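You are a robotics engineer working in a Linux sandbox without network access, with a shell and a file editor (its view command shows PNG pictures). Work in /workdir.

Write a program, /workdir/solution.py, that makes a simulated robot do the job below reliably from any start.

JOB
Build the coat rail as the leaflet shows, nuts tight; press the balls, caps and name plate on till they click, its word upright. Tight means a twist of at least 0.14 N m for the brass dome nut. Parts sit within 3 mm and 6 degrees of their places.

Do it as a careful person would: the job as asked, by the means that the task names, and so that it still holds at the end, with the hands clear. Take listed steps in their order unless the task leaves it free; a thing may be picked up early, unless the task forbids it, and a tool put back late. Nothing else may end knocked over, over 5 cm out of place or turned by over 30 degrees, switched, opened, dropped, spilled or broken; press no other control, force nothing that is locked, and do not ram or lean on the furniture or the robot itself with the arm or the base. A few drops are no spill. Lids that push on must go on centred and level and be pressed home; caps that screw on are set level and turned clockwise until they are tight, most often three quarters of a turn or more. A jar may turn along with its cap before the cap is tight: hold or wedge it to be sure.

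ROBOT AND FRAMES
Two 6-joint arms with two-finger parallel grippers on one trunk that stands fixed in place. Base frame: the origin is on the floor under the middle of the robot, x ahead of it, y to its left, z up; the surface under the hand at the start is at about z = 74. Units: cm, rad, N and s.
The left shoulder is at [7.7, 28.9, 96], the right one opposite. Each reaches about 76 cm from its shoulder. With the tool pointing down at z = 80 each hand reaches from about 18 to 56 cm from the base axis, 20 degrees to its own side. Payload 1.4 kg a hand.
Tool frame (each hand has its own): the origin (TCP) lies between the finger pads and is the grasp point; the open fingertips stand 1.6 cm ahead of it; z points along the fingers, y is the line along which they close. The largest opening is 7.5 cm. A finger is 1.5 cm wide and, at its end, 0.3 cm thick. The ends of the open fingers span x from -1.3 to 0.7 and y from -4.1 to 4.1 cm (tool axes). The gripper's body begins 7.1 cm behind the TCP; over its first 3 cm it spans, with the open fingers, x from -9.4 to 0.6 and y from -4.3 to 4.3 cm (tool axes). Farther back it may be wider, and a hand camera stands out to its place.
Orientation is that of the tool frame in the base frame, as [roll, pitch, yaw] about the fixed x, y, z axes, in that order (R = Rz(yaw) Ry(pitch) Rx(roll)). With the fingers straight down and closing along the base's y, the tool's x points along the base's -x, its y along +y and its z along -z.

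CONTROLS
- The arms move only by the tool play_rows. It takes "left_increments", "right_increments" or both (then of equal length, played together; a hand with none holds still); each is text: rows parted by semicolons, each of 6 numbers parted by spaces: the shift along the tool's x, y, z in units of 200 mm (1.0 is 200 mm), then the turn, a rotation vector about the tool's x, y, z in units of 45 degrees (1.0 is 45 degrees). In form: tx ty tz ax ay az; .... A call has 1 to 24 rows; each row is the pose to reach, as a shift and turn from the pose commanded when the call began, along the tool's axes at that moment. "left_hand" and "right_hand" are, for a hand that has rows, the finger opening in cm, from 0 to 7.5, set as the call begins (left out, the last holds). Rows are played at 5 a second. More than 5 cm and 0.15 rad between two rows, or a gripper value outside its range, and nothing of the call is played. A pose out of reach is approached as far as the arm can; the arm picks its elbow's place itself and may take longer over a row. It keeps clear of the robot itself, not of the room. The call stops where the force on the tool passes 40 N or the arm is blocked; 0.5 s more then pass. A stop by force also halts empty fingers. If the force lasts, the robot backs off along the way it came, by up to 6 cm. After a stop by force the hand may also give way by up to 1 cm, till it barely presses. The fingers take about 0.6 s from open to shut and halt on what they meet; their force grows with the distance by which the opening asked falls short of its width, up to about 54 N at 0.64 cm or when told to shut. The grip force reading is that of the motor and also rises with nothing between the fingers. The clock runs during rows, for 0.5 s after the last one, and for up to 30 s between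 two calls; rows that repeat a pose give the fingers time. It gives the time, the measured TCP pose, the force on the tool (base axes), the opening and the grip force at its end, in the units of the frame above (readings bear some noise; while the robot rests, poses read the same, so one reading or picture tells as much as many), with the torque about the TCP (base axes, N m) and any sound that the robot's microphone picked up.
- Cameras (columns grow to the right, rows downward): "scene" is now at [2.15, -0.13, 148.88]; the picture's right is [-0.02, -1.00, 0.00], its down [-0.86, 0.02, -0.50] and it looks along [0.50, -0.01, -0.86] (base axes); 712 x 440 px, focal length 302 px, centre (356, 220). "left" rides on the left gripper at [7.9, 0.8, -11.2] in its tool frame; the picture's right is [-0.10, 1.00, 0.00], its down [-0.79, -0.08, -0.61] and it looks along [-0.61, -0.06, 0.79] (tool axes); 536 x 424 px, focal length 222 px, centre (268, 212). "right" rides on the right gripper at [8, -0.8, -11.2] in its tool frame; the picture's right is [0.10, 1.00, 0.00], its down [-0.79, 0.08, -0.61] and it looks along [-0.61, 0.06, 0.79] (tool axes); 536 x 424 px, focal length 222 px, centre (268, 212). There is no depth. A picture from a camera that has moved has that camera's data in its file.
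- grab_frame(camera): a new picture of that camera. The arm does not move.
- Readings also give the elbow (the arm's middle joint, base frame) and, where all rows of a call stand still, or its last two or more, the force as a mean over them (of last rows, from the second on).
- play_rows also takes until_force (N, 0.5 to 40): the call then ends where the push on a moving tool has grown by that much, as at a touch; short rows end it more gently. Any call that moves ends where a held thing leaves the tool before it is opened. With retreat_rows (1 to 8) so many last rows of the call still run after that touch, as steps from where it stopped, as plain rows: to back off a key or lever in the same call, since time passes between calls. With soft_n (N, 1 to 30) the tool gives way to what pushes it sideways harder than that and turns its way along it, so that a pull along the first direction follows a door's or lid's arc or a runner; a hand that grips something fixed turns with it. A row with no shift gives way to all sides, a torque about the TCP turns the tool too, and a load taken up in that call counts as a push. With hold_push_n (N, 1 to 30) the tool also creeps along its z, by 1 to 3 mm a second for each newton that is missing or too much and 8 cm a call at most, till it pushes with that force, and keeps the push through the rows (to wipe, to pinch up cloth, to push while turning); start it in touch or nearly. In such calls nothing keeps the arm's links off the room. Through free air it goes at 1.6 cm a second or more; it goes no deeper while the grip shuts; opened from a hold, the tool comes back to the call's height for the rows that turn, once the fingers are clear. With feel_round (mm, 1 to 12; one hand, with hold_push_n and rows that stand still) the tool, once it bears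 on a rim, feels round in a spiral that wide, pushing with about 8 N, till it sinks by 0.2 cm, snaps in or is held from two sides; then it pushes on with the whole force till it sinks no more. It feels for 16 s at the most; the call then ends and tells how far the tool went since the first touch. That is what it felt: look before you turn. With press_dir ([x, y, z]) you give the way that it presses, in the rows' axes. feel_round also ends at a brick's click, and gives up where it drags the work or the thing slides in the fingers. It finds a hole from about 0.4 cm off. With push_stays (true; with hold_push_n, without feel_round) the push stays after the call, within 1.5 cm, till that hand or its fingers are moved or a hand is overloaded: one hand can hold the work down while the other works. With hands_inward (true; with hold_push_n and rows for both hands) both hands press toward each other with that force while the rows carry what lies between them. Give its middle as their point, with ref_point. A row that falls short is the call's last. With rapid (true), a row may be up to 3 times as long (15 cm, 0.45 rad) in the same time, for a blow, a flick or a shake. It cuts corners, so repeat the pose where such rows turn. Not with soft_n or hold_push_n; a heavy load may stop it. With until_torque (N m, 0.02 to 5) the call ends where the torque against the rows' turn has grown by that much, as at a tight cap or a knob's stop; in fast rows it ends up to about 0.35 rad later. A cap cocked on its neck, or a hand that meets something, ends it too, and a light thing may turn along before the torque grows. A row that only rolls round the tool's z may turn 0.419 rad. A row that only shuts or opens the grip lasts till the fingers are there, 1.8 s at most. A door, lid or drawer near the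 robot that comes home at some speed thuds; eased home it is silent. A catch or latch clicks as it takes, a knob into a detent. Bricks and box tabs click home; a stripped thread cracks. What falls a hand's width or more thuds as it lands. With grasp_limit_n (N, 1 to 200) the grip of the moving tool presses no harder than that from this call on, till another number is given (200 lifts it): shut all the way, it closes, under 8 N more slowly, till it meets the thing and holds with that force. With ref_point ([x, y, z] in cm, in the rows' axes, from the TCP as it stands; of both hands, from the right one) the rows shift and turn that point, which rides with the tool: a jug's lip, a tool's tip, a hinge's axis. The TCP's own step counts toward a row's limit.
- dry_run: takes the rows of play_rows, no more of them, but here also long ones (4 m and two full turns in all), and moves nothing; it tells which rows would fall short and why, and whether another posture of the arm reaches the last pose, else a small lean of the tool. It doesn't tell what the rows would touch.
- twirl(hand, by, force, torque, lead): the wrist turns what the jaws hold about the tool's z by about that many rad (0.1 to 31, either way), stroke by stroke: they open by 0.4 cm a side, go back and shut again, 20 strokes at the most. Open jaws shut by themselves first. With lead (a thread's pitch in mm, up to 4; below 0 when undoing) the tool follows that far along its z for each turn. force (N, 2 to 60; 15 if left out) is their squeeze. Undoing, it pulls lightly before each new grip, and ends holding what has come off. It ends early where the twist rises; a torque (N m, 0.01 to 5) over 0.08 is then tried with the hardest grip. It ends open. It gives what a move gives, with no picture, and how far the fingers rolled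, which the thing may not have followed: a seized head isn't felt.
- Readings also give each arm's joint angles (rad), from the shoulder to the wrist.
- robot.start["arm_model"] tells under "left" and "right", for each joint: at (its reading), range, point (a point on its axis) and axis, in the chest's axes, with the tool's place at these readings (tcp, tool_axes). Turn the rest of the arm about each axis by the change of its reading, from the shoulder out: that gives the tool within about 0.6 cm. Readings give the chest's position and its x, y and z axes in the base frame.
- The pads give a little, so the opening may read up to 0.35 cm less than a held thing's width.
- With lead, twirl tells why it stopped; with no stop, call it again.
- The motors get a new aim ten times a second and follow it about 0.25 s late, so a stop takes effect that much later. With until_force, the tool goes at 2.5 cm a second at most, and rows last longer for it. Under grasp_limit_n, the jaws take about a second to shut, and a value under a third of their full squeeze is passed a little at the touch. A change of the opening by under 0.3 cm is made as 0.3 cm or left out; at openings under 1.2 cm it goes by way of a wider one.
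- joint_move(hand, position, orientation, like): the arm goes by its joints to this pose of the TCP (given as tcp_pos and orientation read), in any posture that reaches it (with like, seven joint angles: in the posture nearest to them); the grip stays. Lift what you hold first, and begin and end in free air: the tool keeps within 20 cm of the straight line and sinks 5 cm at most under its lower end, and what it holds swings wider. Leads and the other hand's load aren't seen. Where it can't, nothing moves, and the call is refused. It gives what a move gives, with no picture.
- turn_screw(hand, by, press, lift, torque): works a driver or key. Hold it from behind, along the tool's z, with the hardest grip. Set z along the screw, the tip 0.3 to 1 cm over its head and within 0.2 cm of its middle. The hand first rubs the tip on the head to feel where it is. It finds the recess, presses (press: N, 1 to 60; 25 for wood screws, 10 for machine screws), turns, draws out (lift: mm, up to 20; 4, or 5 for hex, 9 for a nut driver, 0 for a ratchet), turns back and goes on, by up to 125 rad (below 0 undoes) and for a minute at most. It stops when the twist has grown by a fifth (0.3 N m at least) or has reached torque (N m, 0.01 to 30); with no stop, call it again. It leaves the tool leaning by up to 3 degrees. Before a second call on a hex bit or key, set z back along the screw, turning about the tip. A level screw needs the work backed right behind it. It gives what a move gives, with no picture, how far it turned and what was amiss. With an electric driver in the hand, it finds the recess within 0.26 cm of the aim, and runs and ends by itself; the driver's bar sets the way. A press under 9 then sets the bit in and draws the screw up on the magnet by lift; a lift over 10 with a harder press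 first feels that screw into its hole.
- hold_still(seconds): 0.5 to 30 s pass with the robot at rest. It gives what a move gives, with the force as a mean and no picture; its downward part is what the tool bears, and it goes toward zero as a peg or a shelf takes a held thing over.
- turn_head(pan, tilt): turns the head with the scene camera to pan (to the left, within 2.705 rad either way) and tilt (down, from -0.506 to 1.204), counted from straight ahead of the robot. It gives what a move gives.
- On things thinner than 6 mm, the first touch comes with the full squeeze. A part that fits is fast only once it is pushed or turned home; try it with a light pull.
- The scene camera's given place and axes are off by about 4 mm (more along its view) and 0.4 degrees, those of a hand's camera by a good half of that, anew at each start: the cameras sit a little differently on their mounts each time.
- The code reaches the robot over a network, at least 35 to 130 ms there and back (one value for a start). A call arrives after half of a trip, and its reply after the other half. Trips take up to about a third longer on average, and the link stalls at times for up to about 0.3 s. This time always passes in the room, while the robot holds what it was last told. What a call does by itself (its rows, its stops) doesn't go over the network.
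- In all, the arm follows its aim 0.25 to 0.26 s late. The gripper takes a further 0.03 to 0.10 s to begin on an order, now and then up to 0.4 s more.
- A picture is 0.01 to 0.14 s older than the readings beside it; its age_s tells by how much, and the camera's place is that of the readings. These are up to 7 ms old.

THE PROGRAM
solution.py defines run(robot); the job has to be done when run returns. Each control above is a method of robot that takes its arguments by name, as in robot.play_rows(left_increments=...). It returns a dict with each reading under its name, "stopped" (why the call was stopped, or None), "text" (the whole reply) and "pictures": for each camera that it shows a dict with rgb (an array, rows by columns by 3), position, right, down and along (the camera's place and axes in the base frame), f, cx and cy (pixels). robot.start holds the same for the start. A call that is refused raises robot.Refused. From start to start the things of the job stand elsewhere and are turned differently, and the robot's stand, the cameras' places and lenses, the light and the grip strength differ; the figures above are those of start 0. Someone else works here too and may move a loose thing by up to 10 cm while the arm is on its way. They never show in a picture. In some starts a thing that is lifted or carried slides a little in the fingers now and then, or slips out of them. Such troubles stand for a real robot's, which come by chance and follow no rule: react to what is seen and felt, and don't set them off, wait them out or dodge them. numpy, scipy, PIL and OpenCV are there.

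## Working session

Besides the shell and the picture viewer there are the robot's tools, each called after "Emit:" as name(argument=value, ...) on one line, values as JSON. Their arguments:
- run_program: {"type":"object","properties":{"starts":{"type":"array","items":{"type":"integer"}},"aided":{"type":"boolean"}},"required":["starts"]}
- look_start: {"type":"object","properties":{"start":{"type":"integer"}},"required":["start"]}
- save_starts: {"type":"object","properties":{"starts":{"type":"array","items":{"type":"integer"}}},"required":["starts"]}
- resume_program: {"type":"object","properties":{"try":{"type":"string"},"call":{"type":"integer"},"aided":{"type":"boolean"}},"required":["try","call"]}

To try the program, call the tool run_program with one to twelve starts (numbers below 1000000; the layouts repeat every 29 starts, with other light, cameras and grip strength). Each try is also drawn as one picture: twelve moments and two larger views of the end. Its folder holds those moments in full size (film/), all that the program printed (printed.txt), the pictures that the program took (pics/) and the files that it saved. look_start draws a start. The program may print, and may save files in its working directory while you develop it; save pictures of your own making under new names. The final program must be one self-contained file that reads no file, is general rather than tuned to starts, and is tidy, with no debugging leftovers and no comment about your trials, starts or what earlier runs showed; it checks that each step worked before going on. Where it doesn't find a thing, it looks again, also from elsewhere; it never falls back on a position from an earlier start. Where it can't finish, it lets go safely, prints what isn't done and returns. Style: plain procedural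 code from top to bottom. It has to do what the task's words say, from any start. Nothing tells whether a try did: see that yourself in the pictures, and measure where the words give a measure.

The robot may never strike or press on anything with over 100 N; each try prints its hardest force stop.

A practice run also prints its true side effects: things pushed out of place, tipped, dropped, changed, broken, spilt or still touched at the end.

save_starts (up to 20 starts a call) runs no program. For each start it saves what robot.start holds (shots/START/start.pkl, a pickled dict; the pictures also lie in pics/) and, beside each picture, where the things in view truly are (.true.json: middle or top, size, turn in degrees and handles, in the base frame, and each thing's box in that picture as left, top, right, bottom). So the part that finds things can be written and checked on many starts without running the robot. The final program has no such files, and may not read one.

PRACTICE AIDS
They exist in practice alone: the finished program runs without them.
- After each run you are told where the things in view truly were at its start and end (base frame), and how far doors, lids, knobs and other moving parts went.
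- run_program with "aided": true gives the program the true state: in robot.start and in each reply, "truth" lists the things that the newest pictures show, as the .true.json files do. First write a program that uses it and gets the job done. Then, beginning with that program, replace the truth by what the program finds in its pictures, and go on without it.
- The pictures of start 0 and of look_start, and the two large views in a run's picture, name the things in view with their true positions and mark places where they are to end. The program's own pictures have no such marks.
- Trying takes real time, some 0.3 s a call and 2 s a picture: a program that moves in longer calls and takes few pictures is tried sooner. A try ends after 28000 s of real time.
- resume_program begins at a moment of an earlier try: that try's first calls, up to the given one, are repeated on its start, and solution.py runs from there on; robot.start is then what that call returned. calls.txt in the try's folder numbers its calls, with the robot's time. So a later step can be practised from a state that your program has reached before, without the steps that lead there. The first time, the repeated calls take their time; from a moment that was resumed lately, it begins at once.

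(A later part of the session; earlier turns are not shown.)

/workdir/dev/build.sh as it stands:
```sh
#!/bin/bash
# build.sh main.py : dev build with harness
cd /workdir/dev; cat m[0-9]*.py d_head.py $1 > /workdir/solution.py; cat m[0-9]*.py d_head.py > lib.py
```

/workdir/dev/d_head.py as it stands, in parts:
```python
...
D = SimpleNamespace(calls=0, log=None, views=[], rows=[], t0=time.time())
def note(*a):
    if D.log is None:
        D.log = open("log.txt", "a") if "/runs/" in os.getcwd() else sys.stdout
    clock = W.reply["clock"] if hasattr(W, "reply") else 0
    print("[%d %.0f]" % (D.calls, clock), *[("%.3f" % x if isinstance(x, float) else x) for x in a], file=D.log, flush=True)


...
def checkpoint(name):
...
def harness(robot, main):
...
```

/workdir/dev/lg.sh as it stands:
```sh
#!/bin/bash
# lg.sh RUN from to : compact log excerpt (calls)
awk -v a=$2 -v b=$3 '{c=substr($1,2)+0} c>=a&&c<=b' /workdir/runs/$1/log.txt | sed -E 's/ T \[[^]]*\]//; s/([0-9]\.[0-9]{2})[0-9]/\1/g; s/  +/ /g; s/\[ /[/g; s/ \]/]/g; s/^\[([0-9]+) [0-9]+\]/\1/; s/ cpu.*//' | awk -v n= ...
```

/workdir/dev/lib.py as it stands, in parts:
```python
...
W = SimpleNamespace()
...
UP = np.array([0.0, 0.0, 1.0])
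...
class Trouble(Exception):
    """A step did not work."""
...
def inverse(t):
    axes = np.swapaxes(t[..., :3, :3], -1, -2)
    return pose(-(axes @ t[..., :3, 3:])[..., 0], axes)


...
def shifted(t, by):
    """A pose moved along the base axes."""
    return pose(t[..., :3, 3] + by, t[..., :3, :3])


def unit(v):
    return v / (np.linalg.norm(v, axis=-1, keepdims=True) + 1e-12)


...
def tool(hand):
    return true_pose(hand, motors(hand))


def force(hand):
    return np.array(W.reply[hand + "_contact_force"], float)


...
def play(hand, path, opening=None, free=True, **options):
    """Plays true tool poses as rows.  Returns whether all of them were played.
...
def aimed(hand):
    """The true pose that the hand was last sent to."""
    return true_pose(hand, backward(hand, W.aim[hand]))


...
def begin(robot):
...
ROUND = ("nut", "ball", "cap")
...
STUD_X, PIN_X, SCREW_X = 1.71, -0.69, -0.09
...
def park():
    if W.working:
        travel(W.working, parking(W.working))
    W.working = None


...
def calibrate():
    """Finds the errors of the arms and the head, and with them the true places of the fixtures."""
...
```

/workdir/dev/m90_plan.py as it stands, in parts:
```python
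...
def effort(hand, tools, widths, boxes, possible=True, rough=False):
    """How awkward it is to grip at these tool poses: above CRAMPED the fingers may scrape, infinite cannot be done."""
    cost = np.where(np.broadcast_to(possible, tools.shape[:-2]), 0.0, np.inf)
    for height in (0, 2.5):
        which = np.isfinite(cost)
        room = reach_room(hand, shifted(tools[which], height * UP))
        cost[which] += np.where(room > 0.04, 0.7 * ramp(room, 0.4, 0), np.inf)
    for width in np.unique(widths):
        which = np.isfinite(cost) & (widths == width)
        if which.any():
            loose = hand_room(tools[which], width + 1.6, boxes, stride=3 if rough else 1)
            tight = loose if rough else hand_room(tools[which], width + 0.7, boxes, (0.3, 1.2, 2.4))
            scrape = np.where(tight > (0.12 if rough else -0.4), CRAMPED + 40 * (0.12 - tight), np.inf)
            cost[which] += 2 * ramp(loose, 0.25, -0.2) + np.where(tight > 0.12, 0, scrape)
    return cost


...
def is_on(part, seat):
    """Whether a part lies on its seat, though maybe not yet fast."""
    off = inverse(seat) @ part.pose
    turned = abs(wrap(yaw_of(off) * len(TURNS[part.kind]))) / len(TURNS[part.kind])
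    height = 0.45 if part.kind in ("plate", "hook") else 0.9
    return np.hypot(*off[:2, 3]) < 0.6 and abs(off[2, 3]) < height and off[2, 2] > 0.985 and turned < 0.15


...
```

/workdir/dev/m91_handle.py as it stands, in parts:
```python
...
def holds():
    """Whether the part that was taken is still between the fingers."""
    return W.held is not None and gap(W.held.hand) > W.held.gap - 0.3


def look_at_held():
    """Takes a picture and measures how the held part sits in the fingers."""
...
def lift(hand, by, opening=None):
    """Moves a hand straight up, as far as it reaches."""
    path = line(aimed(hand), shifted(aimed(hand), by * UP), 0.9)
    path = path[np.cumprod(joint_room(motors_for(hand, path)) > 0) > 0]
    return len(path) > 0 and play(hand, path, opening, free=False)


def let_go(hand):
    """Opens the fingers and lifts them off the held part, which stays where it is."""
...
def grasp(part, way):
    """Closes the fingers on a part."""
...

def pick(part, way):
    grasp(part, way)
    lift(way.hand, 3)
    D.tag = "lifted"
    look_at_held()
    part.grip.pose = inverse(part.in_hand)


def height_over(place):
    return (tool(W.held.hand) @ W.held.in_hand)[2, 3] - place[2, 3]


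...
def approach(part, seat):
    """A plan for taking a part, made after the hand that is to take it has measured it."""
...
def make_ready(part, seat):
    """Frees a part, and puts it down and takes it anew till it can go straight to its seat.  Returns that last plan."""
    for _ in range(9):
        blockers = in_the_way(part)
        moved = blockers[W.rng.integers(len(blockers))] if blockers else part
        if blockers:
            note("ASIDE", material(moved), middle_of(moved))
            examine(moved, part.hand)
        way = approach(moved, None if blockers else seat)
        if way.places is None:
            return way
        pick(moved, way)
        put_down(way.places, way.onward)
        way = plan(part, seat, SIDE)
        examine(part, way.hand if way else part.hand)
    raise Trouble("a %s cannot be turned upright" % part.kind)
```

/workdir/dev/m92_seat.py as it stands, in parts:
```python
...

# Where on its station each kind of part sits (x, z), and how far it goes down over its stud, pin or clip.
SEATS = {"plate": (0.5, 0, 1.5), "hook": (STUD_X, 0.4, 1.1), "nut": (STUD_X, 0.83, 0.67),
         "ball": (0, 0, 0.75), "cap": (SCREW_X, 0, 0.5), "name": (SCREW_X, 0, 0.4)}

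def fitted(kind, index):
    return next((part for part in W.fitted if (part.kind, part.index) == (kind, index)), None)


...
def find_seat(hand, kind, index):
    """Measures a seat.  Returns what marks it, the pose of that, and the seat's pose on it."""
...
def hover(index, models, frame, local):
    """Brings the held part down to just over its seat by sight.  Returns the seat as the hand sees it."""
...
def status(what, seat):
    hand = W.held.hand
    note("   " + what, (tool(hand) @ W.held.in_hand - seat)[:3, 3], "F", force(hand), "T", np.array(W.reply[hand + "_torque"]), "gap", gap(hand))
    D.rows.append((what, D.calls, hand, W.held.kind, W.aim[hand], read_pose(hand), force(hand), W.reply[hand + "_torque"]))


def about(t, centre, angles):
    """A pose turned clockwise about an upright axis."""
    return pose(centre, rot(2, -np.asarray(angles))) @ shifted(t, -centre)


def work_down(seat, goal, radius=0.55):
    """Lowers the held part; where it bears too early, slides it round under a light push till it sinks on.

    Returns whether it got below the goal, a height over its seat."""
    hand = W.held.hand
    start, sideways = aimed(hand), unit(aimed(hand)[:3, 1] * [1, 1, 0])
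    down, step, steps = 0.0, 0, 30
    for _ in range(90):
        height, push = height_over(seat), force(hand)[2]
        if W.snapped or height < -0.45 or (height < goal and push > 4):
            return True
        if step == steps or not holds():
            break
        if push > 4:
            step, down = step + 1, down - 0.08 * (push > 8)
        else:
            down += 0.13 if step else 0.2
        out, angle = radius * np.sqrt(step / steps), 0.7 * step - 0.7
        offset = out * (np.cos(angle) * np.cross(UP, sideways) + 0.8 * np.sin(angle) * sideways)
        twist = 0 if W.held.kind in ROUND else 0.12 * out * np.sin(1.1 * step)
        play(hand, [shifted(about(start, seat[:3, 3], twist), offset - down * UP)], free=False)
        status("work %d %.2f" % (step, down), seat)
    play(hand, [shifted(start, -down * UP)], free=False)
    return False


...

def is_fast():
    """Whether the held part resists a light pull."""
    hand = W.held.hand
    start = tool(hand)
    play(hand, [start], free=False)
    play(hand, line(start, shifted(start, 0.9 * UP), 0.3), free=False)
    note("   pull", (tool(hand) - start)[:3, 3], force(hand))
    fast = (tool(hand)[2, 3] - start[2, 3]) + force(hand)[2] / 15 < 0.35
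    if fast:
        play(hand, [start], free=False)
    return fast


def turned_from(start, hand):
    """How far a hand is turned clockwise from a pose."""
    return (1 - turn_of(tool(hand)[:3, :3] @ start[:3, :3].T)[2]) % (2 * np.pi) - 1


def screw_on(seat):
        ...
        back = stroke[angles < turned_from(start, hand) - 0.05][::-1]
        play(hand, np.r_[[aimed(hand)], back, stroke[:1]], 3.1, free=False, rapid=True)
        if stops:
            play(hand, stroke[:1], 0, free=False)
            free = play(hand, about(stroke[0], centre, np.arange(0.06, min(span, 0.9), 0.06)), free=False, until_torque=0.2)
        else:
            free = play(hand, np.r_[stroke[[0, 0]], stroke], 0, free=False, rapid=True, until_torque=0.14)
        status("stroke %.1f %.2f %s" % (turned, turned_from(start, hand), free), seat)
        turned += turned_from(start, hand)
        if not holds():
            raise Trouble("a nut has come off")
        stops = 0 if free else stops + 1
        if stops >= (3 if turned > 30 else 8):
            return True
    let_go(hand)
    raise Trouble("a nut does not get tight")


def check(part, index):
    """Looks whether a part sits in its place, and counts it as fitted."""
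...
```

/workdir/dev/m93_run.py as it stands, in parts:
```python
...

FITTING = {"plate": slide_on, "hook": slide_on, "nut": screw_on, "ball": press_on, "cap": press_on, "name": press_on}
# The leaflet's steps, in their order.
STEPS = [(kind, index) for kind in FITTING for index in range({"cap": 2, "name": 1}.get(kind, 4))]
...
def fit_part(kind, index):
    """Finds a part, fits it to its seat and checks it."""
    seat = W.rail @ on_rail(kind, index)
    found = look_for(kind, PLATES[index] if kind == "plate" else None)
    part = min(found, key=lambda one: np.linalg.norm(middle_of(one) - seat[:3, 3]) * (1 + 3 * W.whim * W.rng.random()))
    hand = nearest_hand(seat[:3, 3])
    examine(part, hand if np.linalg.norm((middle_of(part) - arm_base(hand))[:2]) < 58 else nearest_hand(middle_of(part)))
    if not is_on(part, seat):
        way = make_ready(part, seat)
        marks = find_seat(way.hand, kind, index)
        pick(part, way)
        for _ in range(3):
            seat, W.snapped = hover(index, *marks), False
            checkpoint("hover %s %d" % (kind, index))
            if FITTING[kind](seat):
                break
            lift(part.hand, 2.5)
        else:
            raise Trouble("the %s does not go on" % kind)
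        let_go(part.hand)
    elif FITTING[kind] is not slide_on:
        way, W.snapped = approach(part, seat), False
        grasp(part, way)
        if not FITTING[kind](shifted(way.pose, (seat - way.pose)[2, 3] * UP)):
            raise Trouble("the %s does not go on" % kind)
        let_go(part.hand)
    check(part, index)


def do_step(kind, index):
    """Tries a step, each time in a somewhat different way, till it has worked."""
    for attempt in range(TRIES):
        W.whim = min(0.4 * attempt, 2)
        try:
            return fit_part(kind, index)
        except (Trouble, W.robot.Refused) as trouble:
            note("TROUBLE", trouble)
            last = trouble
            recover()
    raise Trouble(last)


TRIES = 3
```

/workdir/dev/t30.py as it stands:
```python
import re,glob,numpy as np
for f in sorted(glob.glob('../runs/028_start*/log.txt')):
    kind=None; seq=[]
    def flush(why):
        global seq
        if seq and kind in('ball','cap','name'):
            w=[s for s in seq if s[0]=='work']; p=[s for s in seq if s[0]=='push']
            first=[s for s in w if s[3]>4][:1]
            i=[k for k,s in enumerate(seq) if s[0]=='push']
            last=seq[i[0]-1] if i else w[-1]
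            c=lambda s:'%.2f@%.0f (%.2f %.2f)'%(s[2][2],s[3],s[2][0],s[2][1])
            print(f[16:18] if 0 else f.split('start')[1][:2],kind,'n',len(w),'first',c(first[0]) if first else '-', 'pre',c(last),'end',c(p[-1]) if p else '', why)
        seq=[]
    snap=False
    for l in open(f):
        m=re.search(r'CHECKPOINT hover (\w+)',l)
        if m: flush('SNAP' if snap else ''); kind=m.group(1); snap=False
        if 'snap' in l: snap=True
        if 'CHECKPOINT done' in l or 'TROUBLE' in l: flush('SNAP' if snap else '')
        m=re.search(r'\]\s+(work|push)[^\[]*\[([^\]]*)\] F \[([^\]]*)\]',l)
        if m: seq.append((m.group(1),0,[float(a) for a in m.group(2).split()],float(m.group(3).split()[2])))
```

```bash
cd /workdir/dev; ./lg.sh 028_start19 612 830 7 | grep -v "held \[\|>>" | cut -c1-120 | awk '/hover \[/{h=$0; next} h{print h; h=""} {print}' | head -70; sed -i "s/('ball','cap','name')/('plate','hook')/" t30.py; python3 t30.py | sort -k2,2 -s
```

```text
613 rail [0.02 0.05 0.06] -0.00 [0.26 0.28 0.27] [0.16 -2.53 2.56]
613 check name 0 [-0.00 0.00 -0.13] [-0.00 -0.00 -0.03] [0.73 0.27 0.51]
613 CHECKPOINT done name 0 call 613
621 examine left blue [32.12 24.94 75.7] -> [32.16 25.01 75.70] tilt 1 yaw 9 [0.63 0.55 0.69]
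621 truth [32.1, 25.1, 75.7] err [0.06 -0.08 0.] yaw -81.00 tilt 0
621 plan left direct 2.15 4.86 yaw 9 pitch 10 [3.36]
627 rail [-0.00 0.10 0.10] -0.00 [0.46 0.44 0.46] [1.46 -1.10 1.17]
629 over [0.06 0.09 0.04] 0.71
631 down [-0.01 -0.04 0.06] [-1.9 0.8 1.2]
632 shut 3.29 3.36
634 TROUBLE the plate is not held fit for its seat
635 put [30.5 64.5 74.] tilt 0 0.45 -1.00 0.15
638 lower 0.20 [-0.10 -0.03 0.15] [-2.4 -1.5 -0.1]
639 lower 0.40 [-0.06 0.00 -0.05] [0.1 0.2 0.2]
640 lower 0.60 [-0.10 0.01 -0.10] [-0.1 0.2 3.3]
641 lower 0.80 [-0.10 -0.03 -0.17] [-1.4 -1.9 7.1]
641 landed [-0.10 -0.03 -0.17] [-1.2 -2.2 7.8]
652 examine left blue [30.31 64.45 74.2] -> [30.28 64.52 74.25] tilt 0 yaw -0 [0.65 0.69 0.49]
652 truth [30.1, 64.6, 74.2] err [0.18 -0.08 0.05] yaw -90.00 tilt 0
652 plan left direct 1.01 4.21 yaw -0 pitch 30 [3.36]
658 rail [-0.00 0.03 0.06] -0.00 [0.47 0.46 0.43] [0.36 2.91 -1.20]
661 over [-0.02 0.00 -0.02] 0.66
666 down [-0.07 -0.05 0.02] [-5.3 -3.7 8.3]
667 shut 3.29 3.36
679 hover [0.06 -0.00 1.91 0.06 -0.00 1.92] [0.10 0.15 0.04] 0.49 yaw -0 pitch 30
679 CHECKPOINT hover plate 3 call 679
680 work 0 0.20 [0.03 0.01 1.73] F [0.1 0.1 -0.4] gap 3.29
687 work 4 0.73 [0.23 -0.05 1.48] F [-2.6 1.7 6.] gap 3.29
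694 work 10 0.86 [0.36 -0.34 1.51] F [0.2 -0.6 6.9] gap 3.29
701 work 17 0.86 [0.46 -0.35 1.49] F [-0.4 -0.6 7.2] gap 3.29
708 work 22 1.12 [0.62 -0.08 1.42] F [-3.6 1.2 6.7] gap 3.29
715 work 29 0.96 [0.60 -0.21 1.5] F [1.6 -1.5 4.4] gap 3.29
735 hover [0.02 -0.01 1.93 0.02 -0.01 1.92] [0.08 0.10 0.04] 0.50 yaw -0 pitch 30
735 CHECKPOINT hover plate 3 call 735
736 work 0 0.20 [0.05 -0.02 1.71] F [-0.1 -0.3 -0.6] gap 3.29
743 work 4 0.80 [0.28 -0.00 1.44] F [-4.6 2.4 5.1] gap 3.29
750 work 9 1.06 [0.32 -0.30 1.47] F [-0.9 -0.7 6.7] gap 3.29
757 work 16 0.90 [0.60 -0.34 1.47] F [-2. 1.1 5.6] gap 3.29
764 work 22 1.03 [0.73 -0.12 1.43] F [-4.7 1.1 6.7] gap 3.29
771 work 28 1.08 [0.61 -0.40 1.48] F [1.8 -1. 5.4] gap 3.29
792 hover [-0.00 0.10 1.83 -0.00 0.10 1.82] [0.05 0.06 0.03] 0.49 yaw -0 pitch 29
792 CHECKPOINT hover plate 3 call 792
793 work 0 0.20 [0.01 0.08 1.68] F [0.1 -0.5 -0.4] gap 3.29
800 work 1 1.12 [-0.12 -0.03 0.75] F [-0.4 1.2 -0.2] gap 3.29
807 work 1 2.03 [-0.14 -0.04 -0.00] F [0. -1.1 4.7] gap 3.29
816 rail [0.02 0.06 0.10] -0.00 [0.49 0.50 0.48] [-1.95 -0.02 3.20]
816 check plate 3 [0.02 -0. -0.05] [-0.00 0.00 -0.01] [0.8 0.75 0.76]
816 truth [49.6, 0.5, 76.8] err [-0.06 -0.05 0.06] yaw -91.00 tilt 0
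816 CHECKPOINT done plate 3 call 816
825 examine left hook [67.70 39.78 77.] -> [67.65 39.81 77.12] tilt 1 yaw 96 [0.53 0.61 0.48]
825 truth [67.7, 40.0, 77.3] err [-0.04 -0.18 -0.17] yaw 6.00 tilt 0
825 plan left staged 3.92 2.70 yaw 6 pitch 41 [1.2]
827 over [0.01 -0.03 -0.11] 0.63
829 down [0.04 0.03 -0.04] [-3.6 -0.2 0.3]
830 shut 1.12 1.20
10 hook n 11 first -0.21@6 (0.01 0.04) pre -0.21@6 (0.01 0.04) end  
11 hook n 10 first -0.14@8 (0.03 -0.07) pre -0.14@8 (0.03 -0.07) end  
12 hook n 11 first -0.30@5 (-0.02 -0.01) pre -0.30@5 (-0.02 -0.01) end  
13 hook n 10 first -0.23@6 (0.08 -0.08) pre -0.23@6 (0.08 -0.08) end  
14 hook n 9 first -0.13@6 (0.02 0.11) pre -0.13@6 (0.02 0.11) end  
15 hook n 9 first -0.18@5 (0.02 -0.09) pre -0.18@5 (0.02 -0.09) end  
16 hook n 10 first -0.13@4 (0.00 -0.02) pre -0.13@4 (0.00 -0.02) end  
17 hook n 8 first -0.04@5 (-0.02 -0.03) pre -0.04@5 (-0.02 -0.03) end  
18 hook n 8 first -0.00@5 (0.00 0.04) pre -0.00@5 (0.00 0.04) end  
19 hook n 9 first -0.09@5 (0.02 -0.06) pre -0.09@5 (0.02 -0.06) end  
10 plate n 10 first 0.09@5 (-0.01 0.05) pre 0.09@5 (-0.01 0.05) end  
11 plate n 10 first 0.10@6 (-0.06 0.11) pre 0.10@6 (-0.06 0.11) end  
12 plate n 11 first 0.09@8 (0.04 0.01) pre 0.09@8 (0.04 0.01) end  
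13 plate n 11 first 0.04@6 (-0.03 -0.09) pre 0.04@6 (-0.03 -0.09) end  
14 plate n 12 first 0.01@8 (-0.04 0.02) pre 0.01@8 (-0.04 0.02) end  
15 plate n 11 first -0.03@8 (-0.04 -0.02) pre -0.03@8 (-0.04 -0.02) end  
16 plate n 10 first 0.25@4 (0.03 0.03) pre 0.25@4 (0.03 0.03) end  
17 plate n 10 first 0.12@6 (-0.09 -0.06) pre 0.12@6 (-0.09 -0.06) end  
18 plate n 11 first -0.05@6 (-0.05 0.10) pre -0.05@6 (-0.05 0.10) end  
19 plate n 37 first 1.53@4 (0.11 -0.06) pre 1.48@8 (0.67 -0.09) end  
19 plate n 38 first 1.51@5 (0.11 -0.08) pre 1.45@7 (0.74 -0.16) end  
19 plate n 15 first 1.50@4 (-0.01 0.09) pre -0.01@5 (-0.14 -0.05) end  
```

```bash
cd /workdir/dev; python3 - <<'EOF'
import re
def sub(f,a,b,cnt=1):
    s=open(f).read(); assert s.count(a)>=1,(f,a); open(f,'w').write(s.replace(a,b) if cnt==0 else s.replace(a,b,cnt))
s=open('m92_seat.py').read()
i=s.index('def work_down'); j=s.index('def is_fast')
s=s[:i]+'''def work_down(seat):
    """Lowers the held part; where it bears too early, slides it round under a light push till it sinks on.

    Returns whether it got down over its stud, pin or clip."""
    hand, kind = W.held.hand, W.held.kind
    start, sideways = aimed(hand), unit(aimed(hand)[:3, 1] * [1, 1, 0])
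    down, step, steps = 0.0, 0, 32
    wanted, bias = np.zeros(3), np.zeros(3)
    for _ in range(90):
        off, push = (tool(hand) @ W.held.in_hand - seat)[:3, 3], force(hand)[2]
        if W.snapped or off[2] < -0.45 or (off[2] < SEATS[kind][3] and push > 4):
            return True
        if step == steps or not holds():
            break
        if step:
            # A push makes the soft arm slide outward; the bias makes up for that.
            bias = 0.9 * bias + 0.35 * (wanted - off) * [1, 1, 0]
        if push > 4:
            step, down = step + 1, down - 0.08 * (push > 7)
        else:
            down += 0.13 if step else 0.2
        out, angle = 0.5 * np.sqrt(step / steps), 0.7 * step - 0.7
        wanted = out * (np.cos(angle) * np.cross(UP, sideways) + np.sin(angle) * sideways)
        twist = 0 if kind in ROUND else 0.12 * out * np.sin(1.1 * step)
        play(hand, [shifted(about(start, seat[:3, 3], twist), wanted + bias - down * UP)], free=False)
        status("work %d %.2f" % (step, down), seat)
    play(hand, [shifted(start, bias - down * UP)], free=False)
    return False


def press_on(seat):
    """Presses a ball, a cap or the name plate home, ever harder.  Returns whether it snapped in."""
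    hand = W.held.hand
    if not work_down(seat) and W.held.kind == "ball":
        return False
    start = aimed(hand)
    for _ in range(16):
        if W.snapped or force(hand)[2] > 33 or height_over(seat) < -0.9:
            break
        if not play(hand, [shifted(aimed(hand), np.r_[force(hand)[:2] / 40, -0.25])], free=False):
            break
        status("push", seat)
    if W.snapped:
        return True
    play(hand, [start], free=False)
    let_go(hand)
    raise Trouble("a %s does not snap in" % W.parts[-1].kind)


'''+s[j:]
s=s.replace('''# Where on its station each kind of part sits (x, z), and how far it goes down over its stud, pin or clip.
SEATS = {"plate": (0.5, 0, 1.5), "hook": (STUD_X, 0.4, 1.1), "nut": (STUD_X, 0.83, 0.67),
         "ball": (0, 0, 0.75), "cap": (SCREW_X, 0, 0.5), "name": (SCREW_X, 0, 0.4)}''','''# Where on its station each kind of part sits (x, z), how far it goes down over its stud,
# pin or clip, and the height below which it is surely over them.
SEATS = {"plate": (0.5, 0, 1.5, 0.45), "hook": (STUD_X, 0.4, 1.1, 0.27), "nut": (STUD_X, 0.83, 0.67, 0.67),
         "ball": (0, 0, 0.75, 0.4), "cap": (SCREW_X, 0, 0.5, 0.17), "name": (SCREW_X, 0, 0.4, 0.16)}''')
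open('m92_seat.py','w').write(s)
sub('m90_plan.py','np.where(room > 0.04, 0.7','np.where(room > (0.005 if W.held else 0.04), 0.7')
s=open('m93_run.py').read()
s=s.replace('"plate": slide_on, "hook": slide_on','"plate": work_down, "hook": work_down')
i=s.index('    if not is_on(part, seat):'); j=s.index('def do_step')
s=s[:i]+'''    lies_on = is_on(part, seat)
    if not (lies_on and FITTING[kind] is work_down):
        way = approach(part, seat) if lies_on else make_ready(part, seat)
        marks, W.snapped = find_seat(way.hand, kind, index), False
        grasp(part, way)
        done = lies_on and FITTING[kind](shifted(way.pose, (seat - way.pose)[2, 3] * UP))
        for _ in range(3):
            if not done:
                take_up()
                seat = hover(index, *marks)
                checkpoint("hover %s %d" % (kind, index))
                done = FITTING[kind](seat)
        if not done:
            raise Trouble("a %s does not go on" % kind)
        let_go(part.hand)
    check(part, index)


'''+s[j:]
s=s.replace('TRIES = 3','TRIES = 6')
open('m93_run.py','w').write(s)
sub('m91_handle.py','''def pick(part, way):
    grasp(part, way)
    lift(way.hand, 3)
    D.tag = "lifted"
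    look_at_held()
    part.grip.pose = inverse(part.in_hand)
''','''def take_up():
    """Lifts the held part and looks how it hangs."""
    lift(W.held.hand, 3)
    D.tag = "lifted"
    look_at_held()
    W.held.grip.pose = inverse(W.held.in_hand)
''')
sub('m91_handle.py','''        pick(moved, way)
''','''        grasp(moved, way)
        take_up()
''')
EOF
cat > z2.py <<'EOF'

def main(robot):
    begin(robot)
    calibrate()
    checkpoint("calibrated")
    failed = []
    for kind, index in STEPS:
        if kind in ("hook", "nut", "ball") and not fitted({"hook": "plate", "nut": "hook", "ball": "nut"}[kind], index):
            continue
        try:
            do_step(kind, index)
        except Trouble as e:
            note("GAVE UP", kind, index, e); failed.append((kind, index))
        checkpoint("done %s %d" % (kind, index))
    park()
    print("failed", failed)

def run(robot):
    harness(robot, main)
EOF
./build.sh z2.py; python3 -c "import lib"; cat t14.py; df -h /workdir | tail -1; du -sh ../runs
```

```text
from dv import *
import glob
SEAT={"plate":(0.5,0),"hook":(STUD_X,.4),"nut":(STUD_X,.83),"ball":(STUD_X+HOOK_TIP[0],6.4),"cap":(0,0),"name":(0,0)}
def desc(t): 
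    return 'y%.0f p%.0f'%(np.degrees(np.arctan2(-t[0,1],t[1,1])),np.degrees(np.arctan2(-t[2,0],-t[2,2])))
for s in sys.argv[1].split(','):
    run=sorted(glob.glob('/workdir/runs/023_start%s'%s))[-1].split('/')[-1]; load_state(run); W.rng=np.random.default_rng(0); W.whim=0
    T=things(int(s)); out=[]; t0=time.time()
    for p in W.parts:
        if p.kind in ('nut','ball'):
            c=apply(p.pose,MIDDLE[p.kind]); a=min([a for a in T if p.kind in a['name']],key=lambda a:np.linalg.norm(a['centre']-c))
            if np.linalg.norm(a['centre']-c)<2:
                p.pose=tilted(p.kind,np.array(a['centre']),rot(2,np.radians(a['yaw']))@rot(1,np.radians(a['tilt']))@UP)
    for kind in ("plate","hook","nut","ball","cap","name"):
        for k,y in enumerate(SCREWS if kind=='cap' else [0] if kind=='name' else STATIONS):
            seat=W.rail@pose([SEAT[kind][0],y,SEAT[kind][1]])
            cands=sorted([p for p in W.parts if p.kind==kind and (kind!='plate' or p.colour==PLATES[k])],key=lambda p:np.linalg.norm((p.pose-seat)[:3,3]))
            txt=''
            for p in cands:
                ok=False
                for n in range(6):
                    w=plan(p,seat,SIDE)
                    if w is None: txt+=' FAIL(%.0f,%.0f T%.0f Y%.0f)'%(*p.pose[:2,3],np.degrees(np.arccos(min(p.pose[2,2],1))),np.degrees(yaw_of(p.pose))); break
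                    txt+=w.hand[0].upper()+('c' if w.grip.width[0]==1.2 else '')
                    if w.places is None: ok=True; txt+='%d'%np.round(np.degrees(np.arctan2(-w.grip.pose[0,2,0],-w.grip.pose[0,2,2])))+'(%.1f)'%w.cost; break
                    tools,c,_=put_effort(w.hand,w.places,w.grip,obstacles(p)); c=c[:,0]+w.onward
                    if not np.isfinite(c.min()): txt+=' NOPUT'; break
                    P=w.places[c.argmin()]; ax=P[:3,2]*[1,1,abs(P[2,2])>.5] if kind in ROUND else None
                    if kind in ROUND and abs(P[2,2])>.5: ax=ax*UP+1e-9
                    p.pose=resting(kind,tilted(kind,np.zeros(3),ax)[:3,:3],apply(P,MIDDLE[kind])*[1,1,0]+TABLE*UP) if kind in ROUND else P
                if ok: break
            out.append(txt)
            if cands:
                W.parts=[q for q in W.parts if q is not p]; p.pose=seat; W.fitted.append(p)
        out.append('|')
    print(s,'rail %.0f,%.0f'%tuple(W.rail[:2,3]),' '.join(out),'%.0fs'%(time.time()-t0),flush=True)
/dev/vda        252G  3.7G   78G   5% /
2.1G	../runs
```

```bash
cd /workdir/dev; for s in 10 11 12 13 14 15 16 17 18 19; do echo -n "$s: "; grep -c "stroke" ../runs/028_start$s/log.txt | tr '\n' ' '; grep "started\|pull" ../runs/028_start$s/log.txt | sed -E 's/ T \[[^]]*\]//; s/  +/ /g' | cut -c1-90 | tr '\n' '|'; echo; grep "stroke .*False" ../runs/028_start$s/log.txt | awk '{printf "%s/%s ", $4, $5}'; echo; done; grep -h "check " ../runs/028_start1?/log.txt | python3 -c "
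import sys,re,numpy as np,collections
d=collections.defaultdict(list)
for l in sys.stdin:
    k=l.split('check')[1].split()[0]; a=re.findall(r'\[([^\]]*)\]',l)[1:]
    d[k].append([float(x) for x in (a[0]+' '+a[1]).split()]+[np.median([float(x) for x in a[2].split()])])
np.set_printoptions(precision=2,suppress=True)
for k,v in d.items(): v=np.array(v); print(k,v.mean(0),np.abs(v[:,:6]).max(0),v[:,6].min())
"; grep -h END ../runs/028_start1?/log.txt
```

```text
10: 56 [611 732] started 0.70 0.00 [-0.115 0.102 0.484] F [-6.3 1.3 3.6] gap 2.030|[613 734] pull [0.061 0.048 0.429] [ 4.6 -2.1 -7.8]|
37.3/0.56 37.8/0.02 37.9/0.03 
11: 15 [375 558] started 2.97 0.00 [ 0.11 -0.057 0.459] F [-2.3 0.4 3.9] gap 2.050|[377 560] pull [0.058 0.038 0.4 ] [-2.7 1.1 -6.9]|
32.6/1.51 35.0/2.92 37.9/0.08 38.0/0.08 
12: 16 [391 585] started 2.62 0.17 [ 0.081 -0.111 0.405] F [2.3 0.4 7.2] gap 2.060|[393 587] pull [-0.04 -0.045 0.391] [-1.4 -0.5 -6.8]|
36.4/1.19 37.6/0.09 37.7/0.09 
13: 14 [428 606] started 2.97 0.17 [ 0.018 -0.18 0.62 ] F [-2.4 0.8 6.2] gap 2.040|[430 608] pull [-0.023 0.071 0.292] [-0.4 0. -8.3]|
35.4/2.48 37.9/0.02 37.9/0.01 
14: 15 [487 688] started 2.79 0.00 [-0.049 -0.093 0.429] F [-3. 0.4 5. ] gap 2.080|[489 690] pull [ 0.059 -0.031 0.386] [-4.9 3.1 -8.2]|
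36.3/1.71 38.0/0.06 38.0/0.04 
15: 30 [463 604] started 2.27 0.00 [-0.018 -0.015 0.643] F [-2.1 1.5 4.8] gap 2.050|[465 606] pull [ 0.027 -0.001 0.339] [-1.8 1.8 -6.9]|
22.7/1.49 27.3/0.74 31.2/1.25 33.4/1.36 35.6/1.25 37.8/1.26 39.9/1.25 42.1/1.25 44.3/1.24 45.5/0.37 45.9/0.04 
16: 14 [387 554] started 2.97 0.00 [-0.045 0.164 0.538] F [-1.2 -0.7 3.4] gap 2.090|[389 556] pull [-0.043 -0.078 0.41 ] [-0.1 0.4 -7.5]|
35.6/2.33 37.9/0.03 37.9/0.03 
17: 21 [731 842] started 1.92 0.00 [-0.044 -0.158 0.64 ] F [-1.2 0.1 3.8] gap 2.040|[733 844] pull [ 0. -0.01 0.34] [-1.3 -0.7 -7.6]|
36.3/1.64 38.0/0.08 38.0/0.09 
18: 14 [343 504] started 2.97 0.00 [ 0.083 -0.08 0.607] F [ 1.5 -1.9 7.1] gap 2.090|[345 506] pull [-0.04 -0.082 0.214] [-2.3 1.7 -7.3]|
35.5/2.36 37.9/0.07 38.0/0.01 
19: 56 [929 950] started 0.70 0.00 [-0.037 0.045 0.562] F [-2.7 1.8 9.6] gap 2.090|[931 951] pull [ 0.02 -0.013 0.334] [ 2. -1.6 -6.7]|
37.2/0.64 37.8/0.01 37.8/0.01 
cap [-0.02 -0.01 -0.08  0.01 -0.01  0.    0.45] [0.06 0.08 0.11 0.03 0.05 0.  ] 0.398
name [-0.03 -0.01 -0.09 -0.01  0.02 -0.01  0.53] [0.08 0.11 0.18 0.02 0.07 0.03] 0.463
plate [ 0.01 -0.01 -0.08 -0.01 -0.   -0.    0.65] [0.1  0.06 0.18 0.07 0.01 0.01] 0.471
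hook [-0.03 -0.01 -0.02 -0.    0.    0.    0.56] [0.15 0.08 0.06 0.01 0.01 0.01] 0.426
nut [-0.01  0.01  0.07  0.    0.    0.    0.42] [0.06 0.05 0.12 0.03 0.03 0.  ] 0.336
ball [-0.03  0.04  0.09 -0.01 -0.01  0.    0.47] [0.13 0.17 0.13 0.04 0.07 0.  ] 0.325
[1093 1362] END cpu 71 real 1856
[484 773] END cpu 70 real 1034
[491 774] END cpu 67 real 1002
[524 795] END cpu 68 real 1055
[666 969] END cpu 65 real 1235
[645 914] END cpu 56 real 1287
[483 738] END cpu 63 real 987
[860 1088] END cpu 62 real 1463
[446 694] END cpu 56 real 957
[1111 1250] END cpu 70 real 1810
```

```bash
cd /workdir/dev; awk '{c=substr($1,2)+0} c>=463&&c<=545' ../runs/028_start15/log.txt | sed -E 's/([0-9]\.[0-9]{2})[0-9]/\1/g; s/  +/ /g' | cut -c1-210 | sed -n '1,34p'
```

```text
[463 604] started 2.27 0.00 [-0.01 -0.01 0.64] F [-2.1 1.5 4.8] T [0.01 0.02 0.06] gap 2.05
[465 606] pull [ 0.02 -0.00 0.33] [-1.8 1.8 -6.9]
[468 614] stroke 2.3 2.27 True [-0.04 -0.04 0.54] F [-0.5 1.7 0.1] T [0.01 0.11 0.05] gap 2.05
[470 620] stroke 4.5 2.27 True [-0.03 0.03 0.53] F [ 4.9 -2. -0.2] T [0.08 0.3 0.04] gap 2.08
[472 626] stroke 6.8 2.27 True [-0.01 0.03 0.41] F [ 3.6 -2. 0.3] T [0.16 0.17 0.03] gap 2.05
[474 633] stroke 9.1 2.27 True [-0.07 0.06 0.37] F [ 3.5 -3. 0.8] T [ 0.1 -0.03 0.05] gap 2.05
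[476 639] stroke 11.3 2.26 True [-0.05 0.14 0.32] F [-0.5 -0.3 1.5] T [-0.05 -0.06 0.06] gap 2.08
[478 645] stroke 13.6 2.26 True [-0.06 0.07 0.35] F [ 3.7 -1.7 -0.1] T [0.09 0.01 0.07] gap 2.08
[480 652] stroke 15.9 2.26 True [-0.04 0.05 0.30] F [ 3.1 -1.5 1.2] T [0.05 0.03 0.01] gap 2.05
[482 658] stroke 18.1 2.27 True [-0.09 0.12 0.24] F [ 4.6 -1.8 0.4] T [0.02 0.29 0.04] gap 2.08
[484 665] stroke 20.4 2.27 True [-0.08 0.12 0.22] F [-2.9 2.5 0.6] T [-0.02 -0.21 0.06] gap 2.08
[486 668] >> play_rows {'rapid': True, 'until_torque': 0.14, 'left_hand': 0.0} ['stopped in row 11 (left hand): the torque grew by the amount asked; the commanded pose is now the measured one']
[486 671] stroke 22.7 1.49 False [-0.26 0.09 0.16] F [ 2.1 -1.2 1.5] T [ 0.04 0.11 -0.03] gap 2.05
[489 678] stroke 24.1 0.89 True [-0.2 0.00 0.18] F [-3.7 1.1 0.4] T [0.03 0. 0.01] gap 2.05
[491 683] stroke 25.0 2.26 True [-0.08 0.08 0.25] F [-3.4 2.7 -0.2] T [-0.03 -0.29 0.06] gap 2.08
[493 687] >> play_rows {'rapid': True, 'until_torque': 0.14, 'left_hand': 0.0} ['stopped in row 7 (left hand): the held thing left the tool; the commanded pose is now the measured one']
[493 689] stroke 27.3 0.74 False [-0.19 -0.12 0.28 ] F [ 1.9 -0.1 0.2] T [ 0.03 0.03 -0.01] gap 2.05
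[496 695] stroke 28.0 0.90 True [-0.08 0.06 0.16] F [-4.6 1.8 1.1] T [-0.14 -0.13 0.01] gap 2.08
[498 700] stroke 28.9 2.27 True [-0.03 0.05 0.21] F [ 4.2 -2.4 0.8] T [0.01 0.31 0.03] gap 2.05
[500 704] >> play_rows {'rapid': True, 'until_torque': 0.14, 'left_hand': 0.0} ['stopped in row 10 (left hand): the torque grew by the amount asked; the commanded pose is now the measured one']
[500 707] stroke 31.2 1.25 False [ 0.00 -0.11 -0.01] F [ 4.2 -2.4 3. ] T [-0.18 -0.1 0.08] gap 2.05
[503 714] stroke 32.4 0.90 True [-0.09 -0.00 0.23] F [ 4.2 -3.1 1.4] T [0.37 0.21 0.01] gap 2.08
[505 716] >> play_rows {'rapid': True, 'until_torque': 0.14, 'left_hand': 0.0} ['stopped in row 10 (left hand): the torque grew by the amount asked; the commanded pose is now the measured one']
[505 720] stroke 33.4 1.36 False [ 0.04 -0.05 0.15] F [ 0. -0.4 0.1] T [-0.11 -0.1 -0.03] gap 2.05
[508 727] stroke 34.7 0.89 True [-0.04 -0.00 -0.02] F [-0.1 -0.4 -0.7] T [-0.01 -0.09 0.05] gap 2.05
[510 730] >> play_rows {'rapid': True, 'until_torque': 0.14, 'left_hand': 0.0} ['stopped in row 10 (left hand): the torque grew by the amount asked; the commanded pose is now the measured one']
[510 732] stroke 35.6 1.25 False [-0.05 -0.09 -0.04] F [ 3.6 -2.6 1.8] T [-0.13 0.05 0.09] gap 2.05
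[513 740] stroke 36.9 0.91 True [0.02 0.01 0.02] F [ 2.2 -1.4 -0.1] T [0.23 0.07 0.09] gap 2.05
[515 742] >> play_rows {'rapid': True, 'until_torque': 0.14, 'left_hand': 0.0} ['stopped in row 10 (left hand): the torque grew by the amount asked; the commanded pose is now the measured one']
[515 745] stroke 37.8 1.26 False [ 0.05 -0.14 -0.01] F [ 2.8 -1.4 2.1] T [-0.14 -0.1 0.06] gap 2.08
[518 752] stroke 39.0 0.90 True [-0.12 0.11 -0.01] F [-1.1 -0.8 -0.2] T [0.13 0.07 0.05] gap 2.08
[520 755] >> play_rows {'rapid': True, 'until_torque': 0.14, 'left_hand': 0.0} ['stopped in row 10 (left hand): the torque grew by the amount asked; the commanded pose is now the measured one']
[520 757] stroke 39.9 1.25 False [ 0.02 -0.12 0.00] F [ 3.5 -3.2 1.8] T [ 0.14 0.12 -0.05] gap 2.08
[523 765] stroke 41.2 0.91 True [-0.03 -0.00 0.04] F [ 5. -3.7 0. ] T [0.28 0.16 0.04] gap 2.08
```

```bash
cd /workdir/dev; python3 - <<'EOF'
def sub(f,a,b):
    s=open(f).read(); assert s.count(a)==1,(f,a); open(f,'w').write(s.replace(a,b))
sub('m92_seat.py','''        turned += turned_from(start, hand)
        if not holds():''','''        gained = turned_from(start, hand)
        turned += gained
        if not holds():''')
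sub('m92_seat.py','''        if stops >= (3 if turned > 30 else 8):''','''        if stops >= (3 if turned > 30 else 8) and gained < 0.2:''')
EOF
./build.sh z2.py; python3 -c "import lib"
(while true; do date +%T; free -m | sed -n 2p; uptime; sleep 300; done > /tmp/mem.log 2>&1 &)
```

```text
(no output)
```

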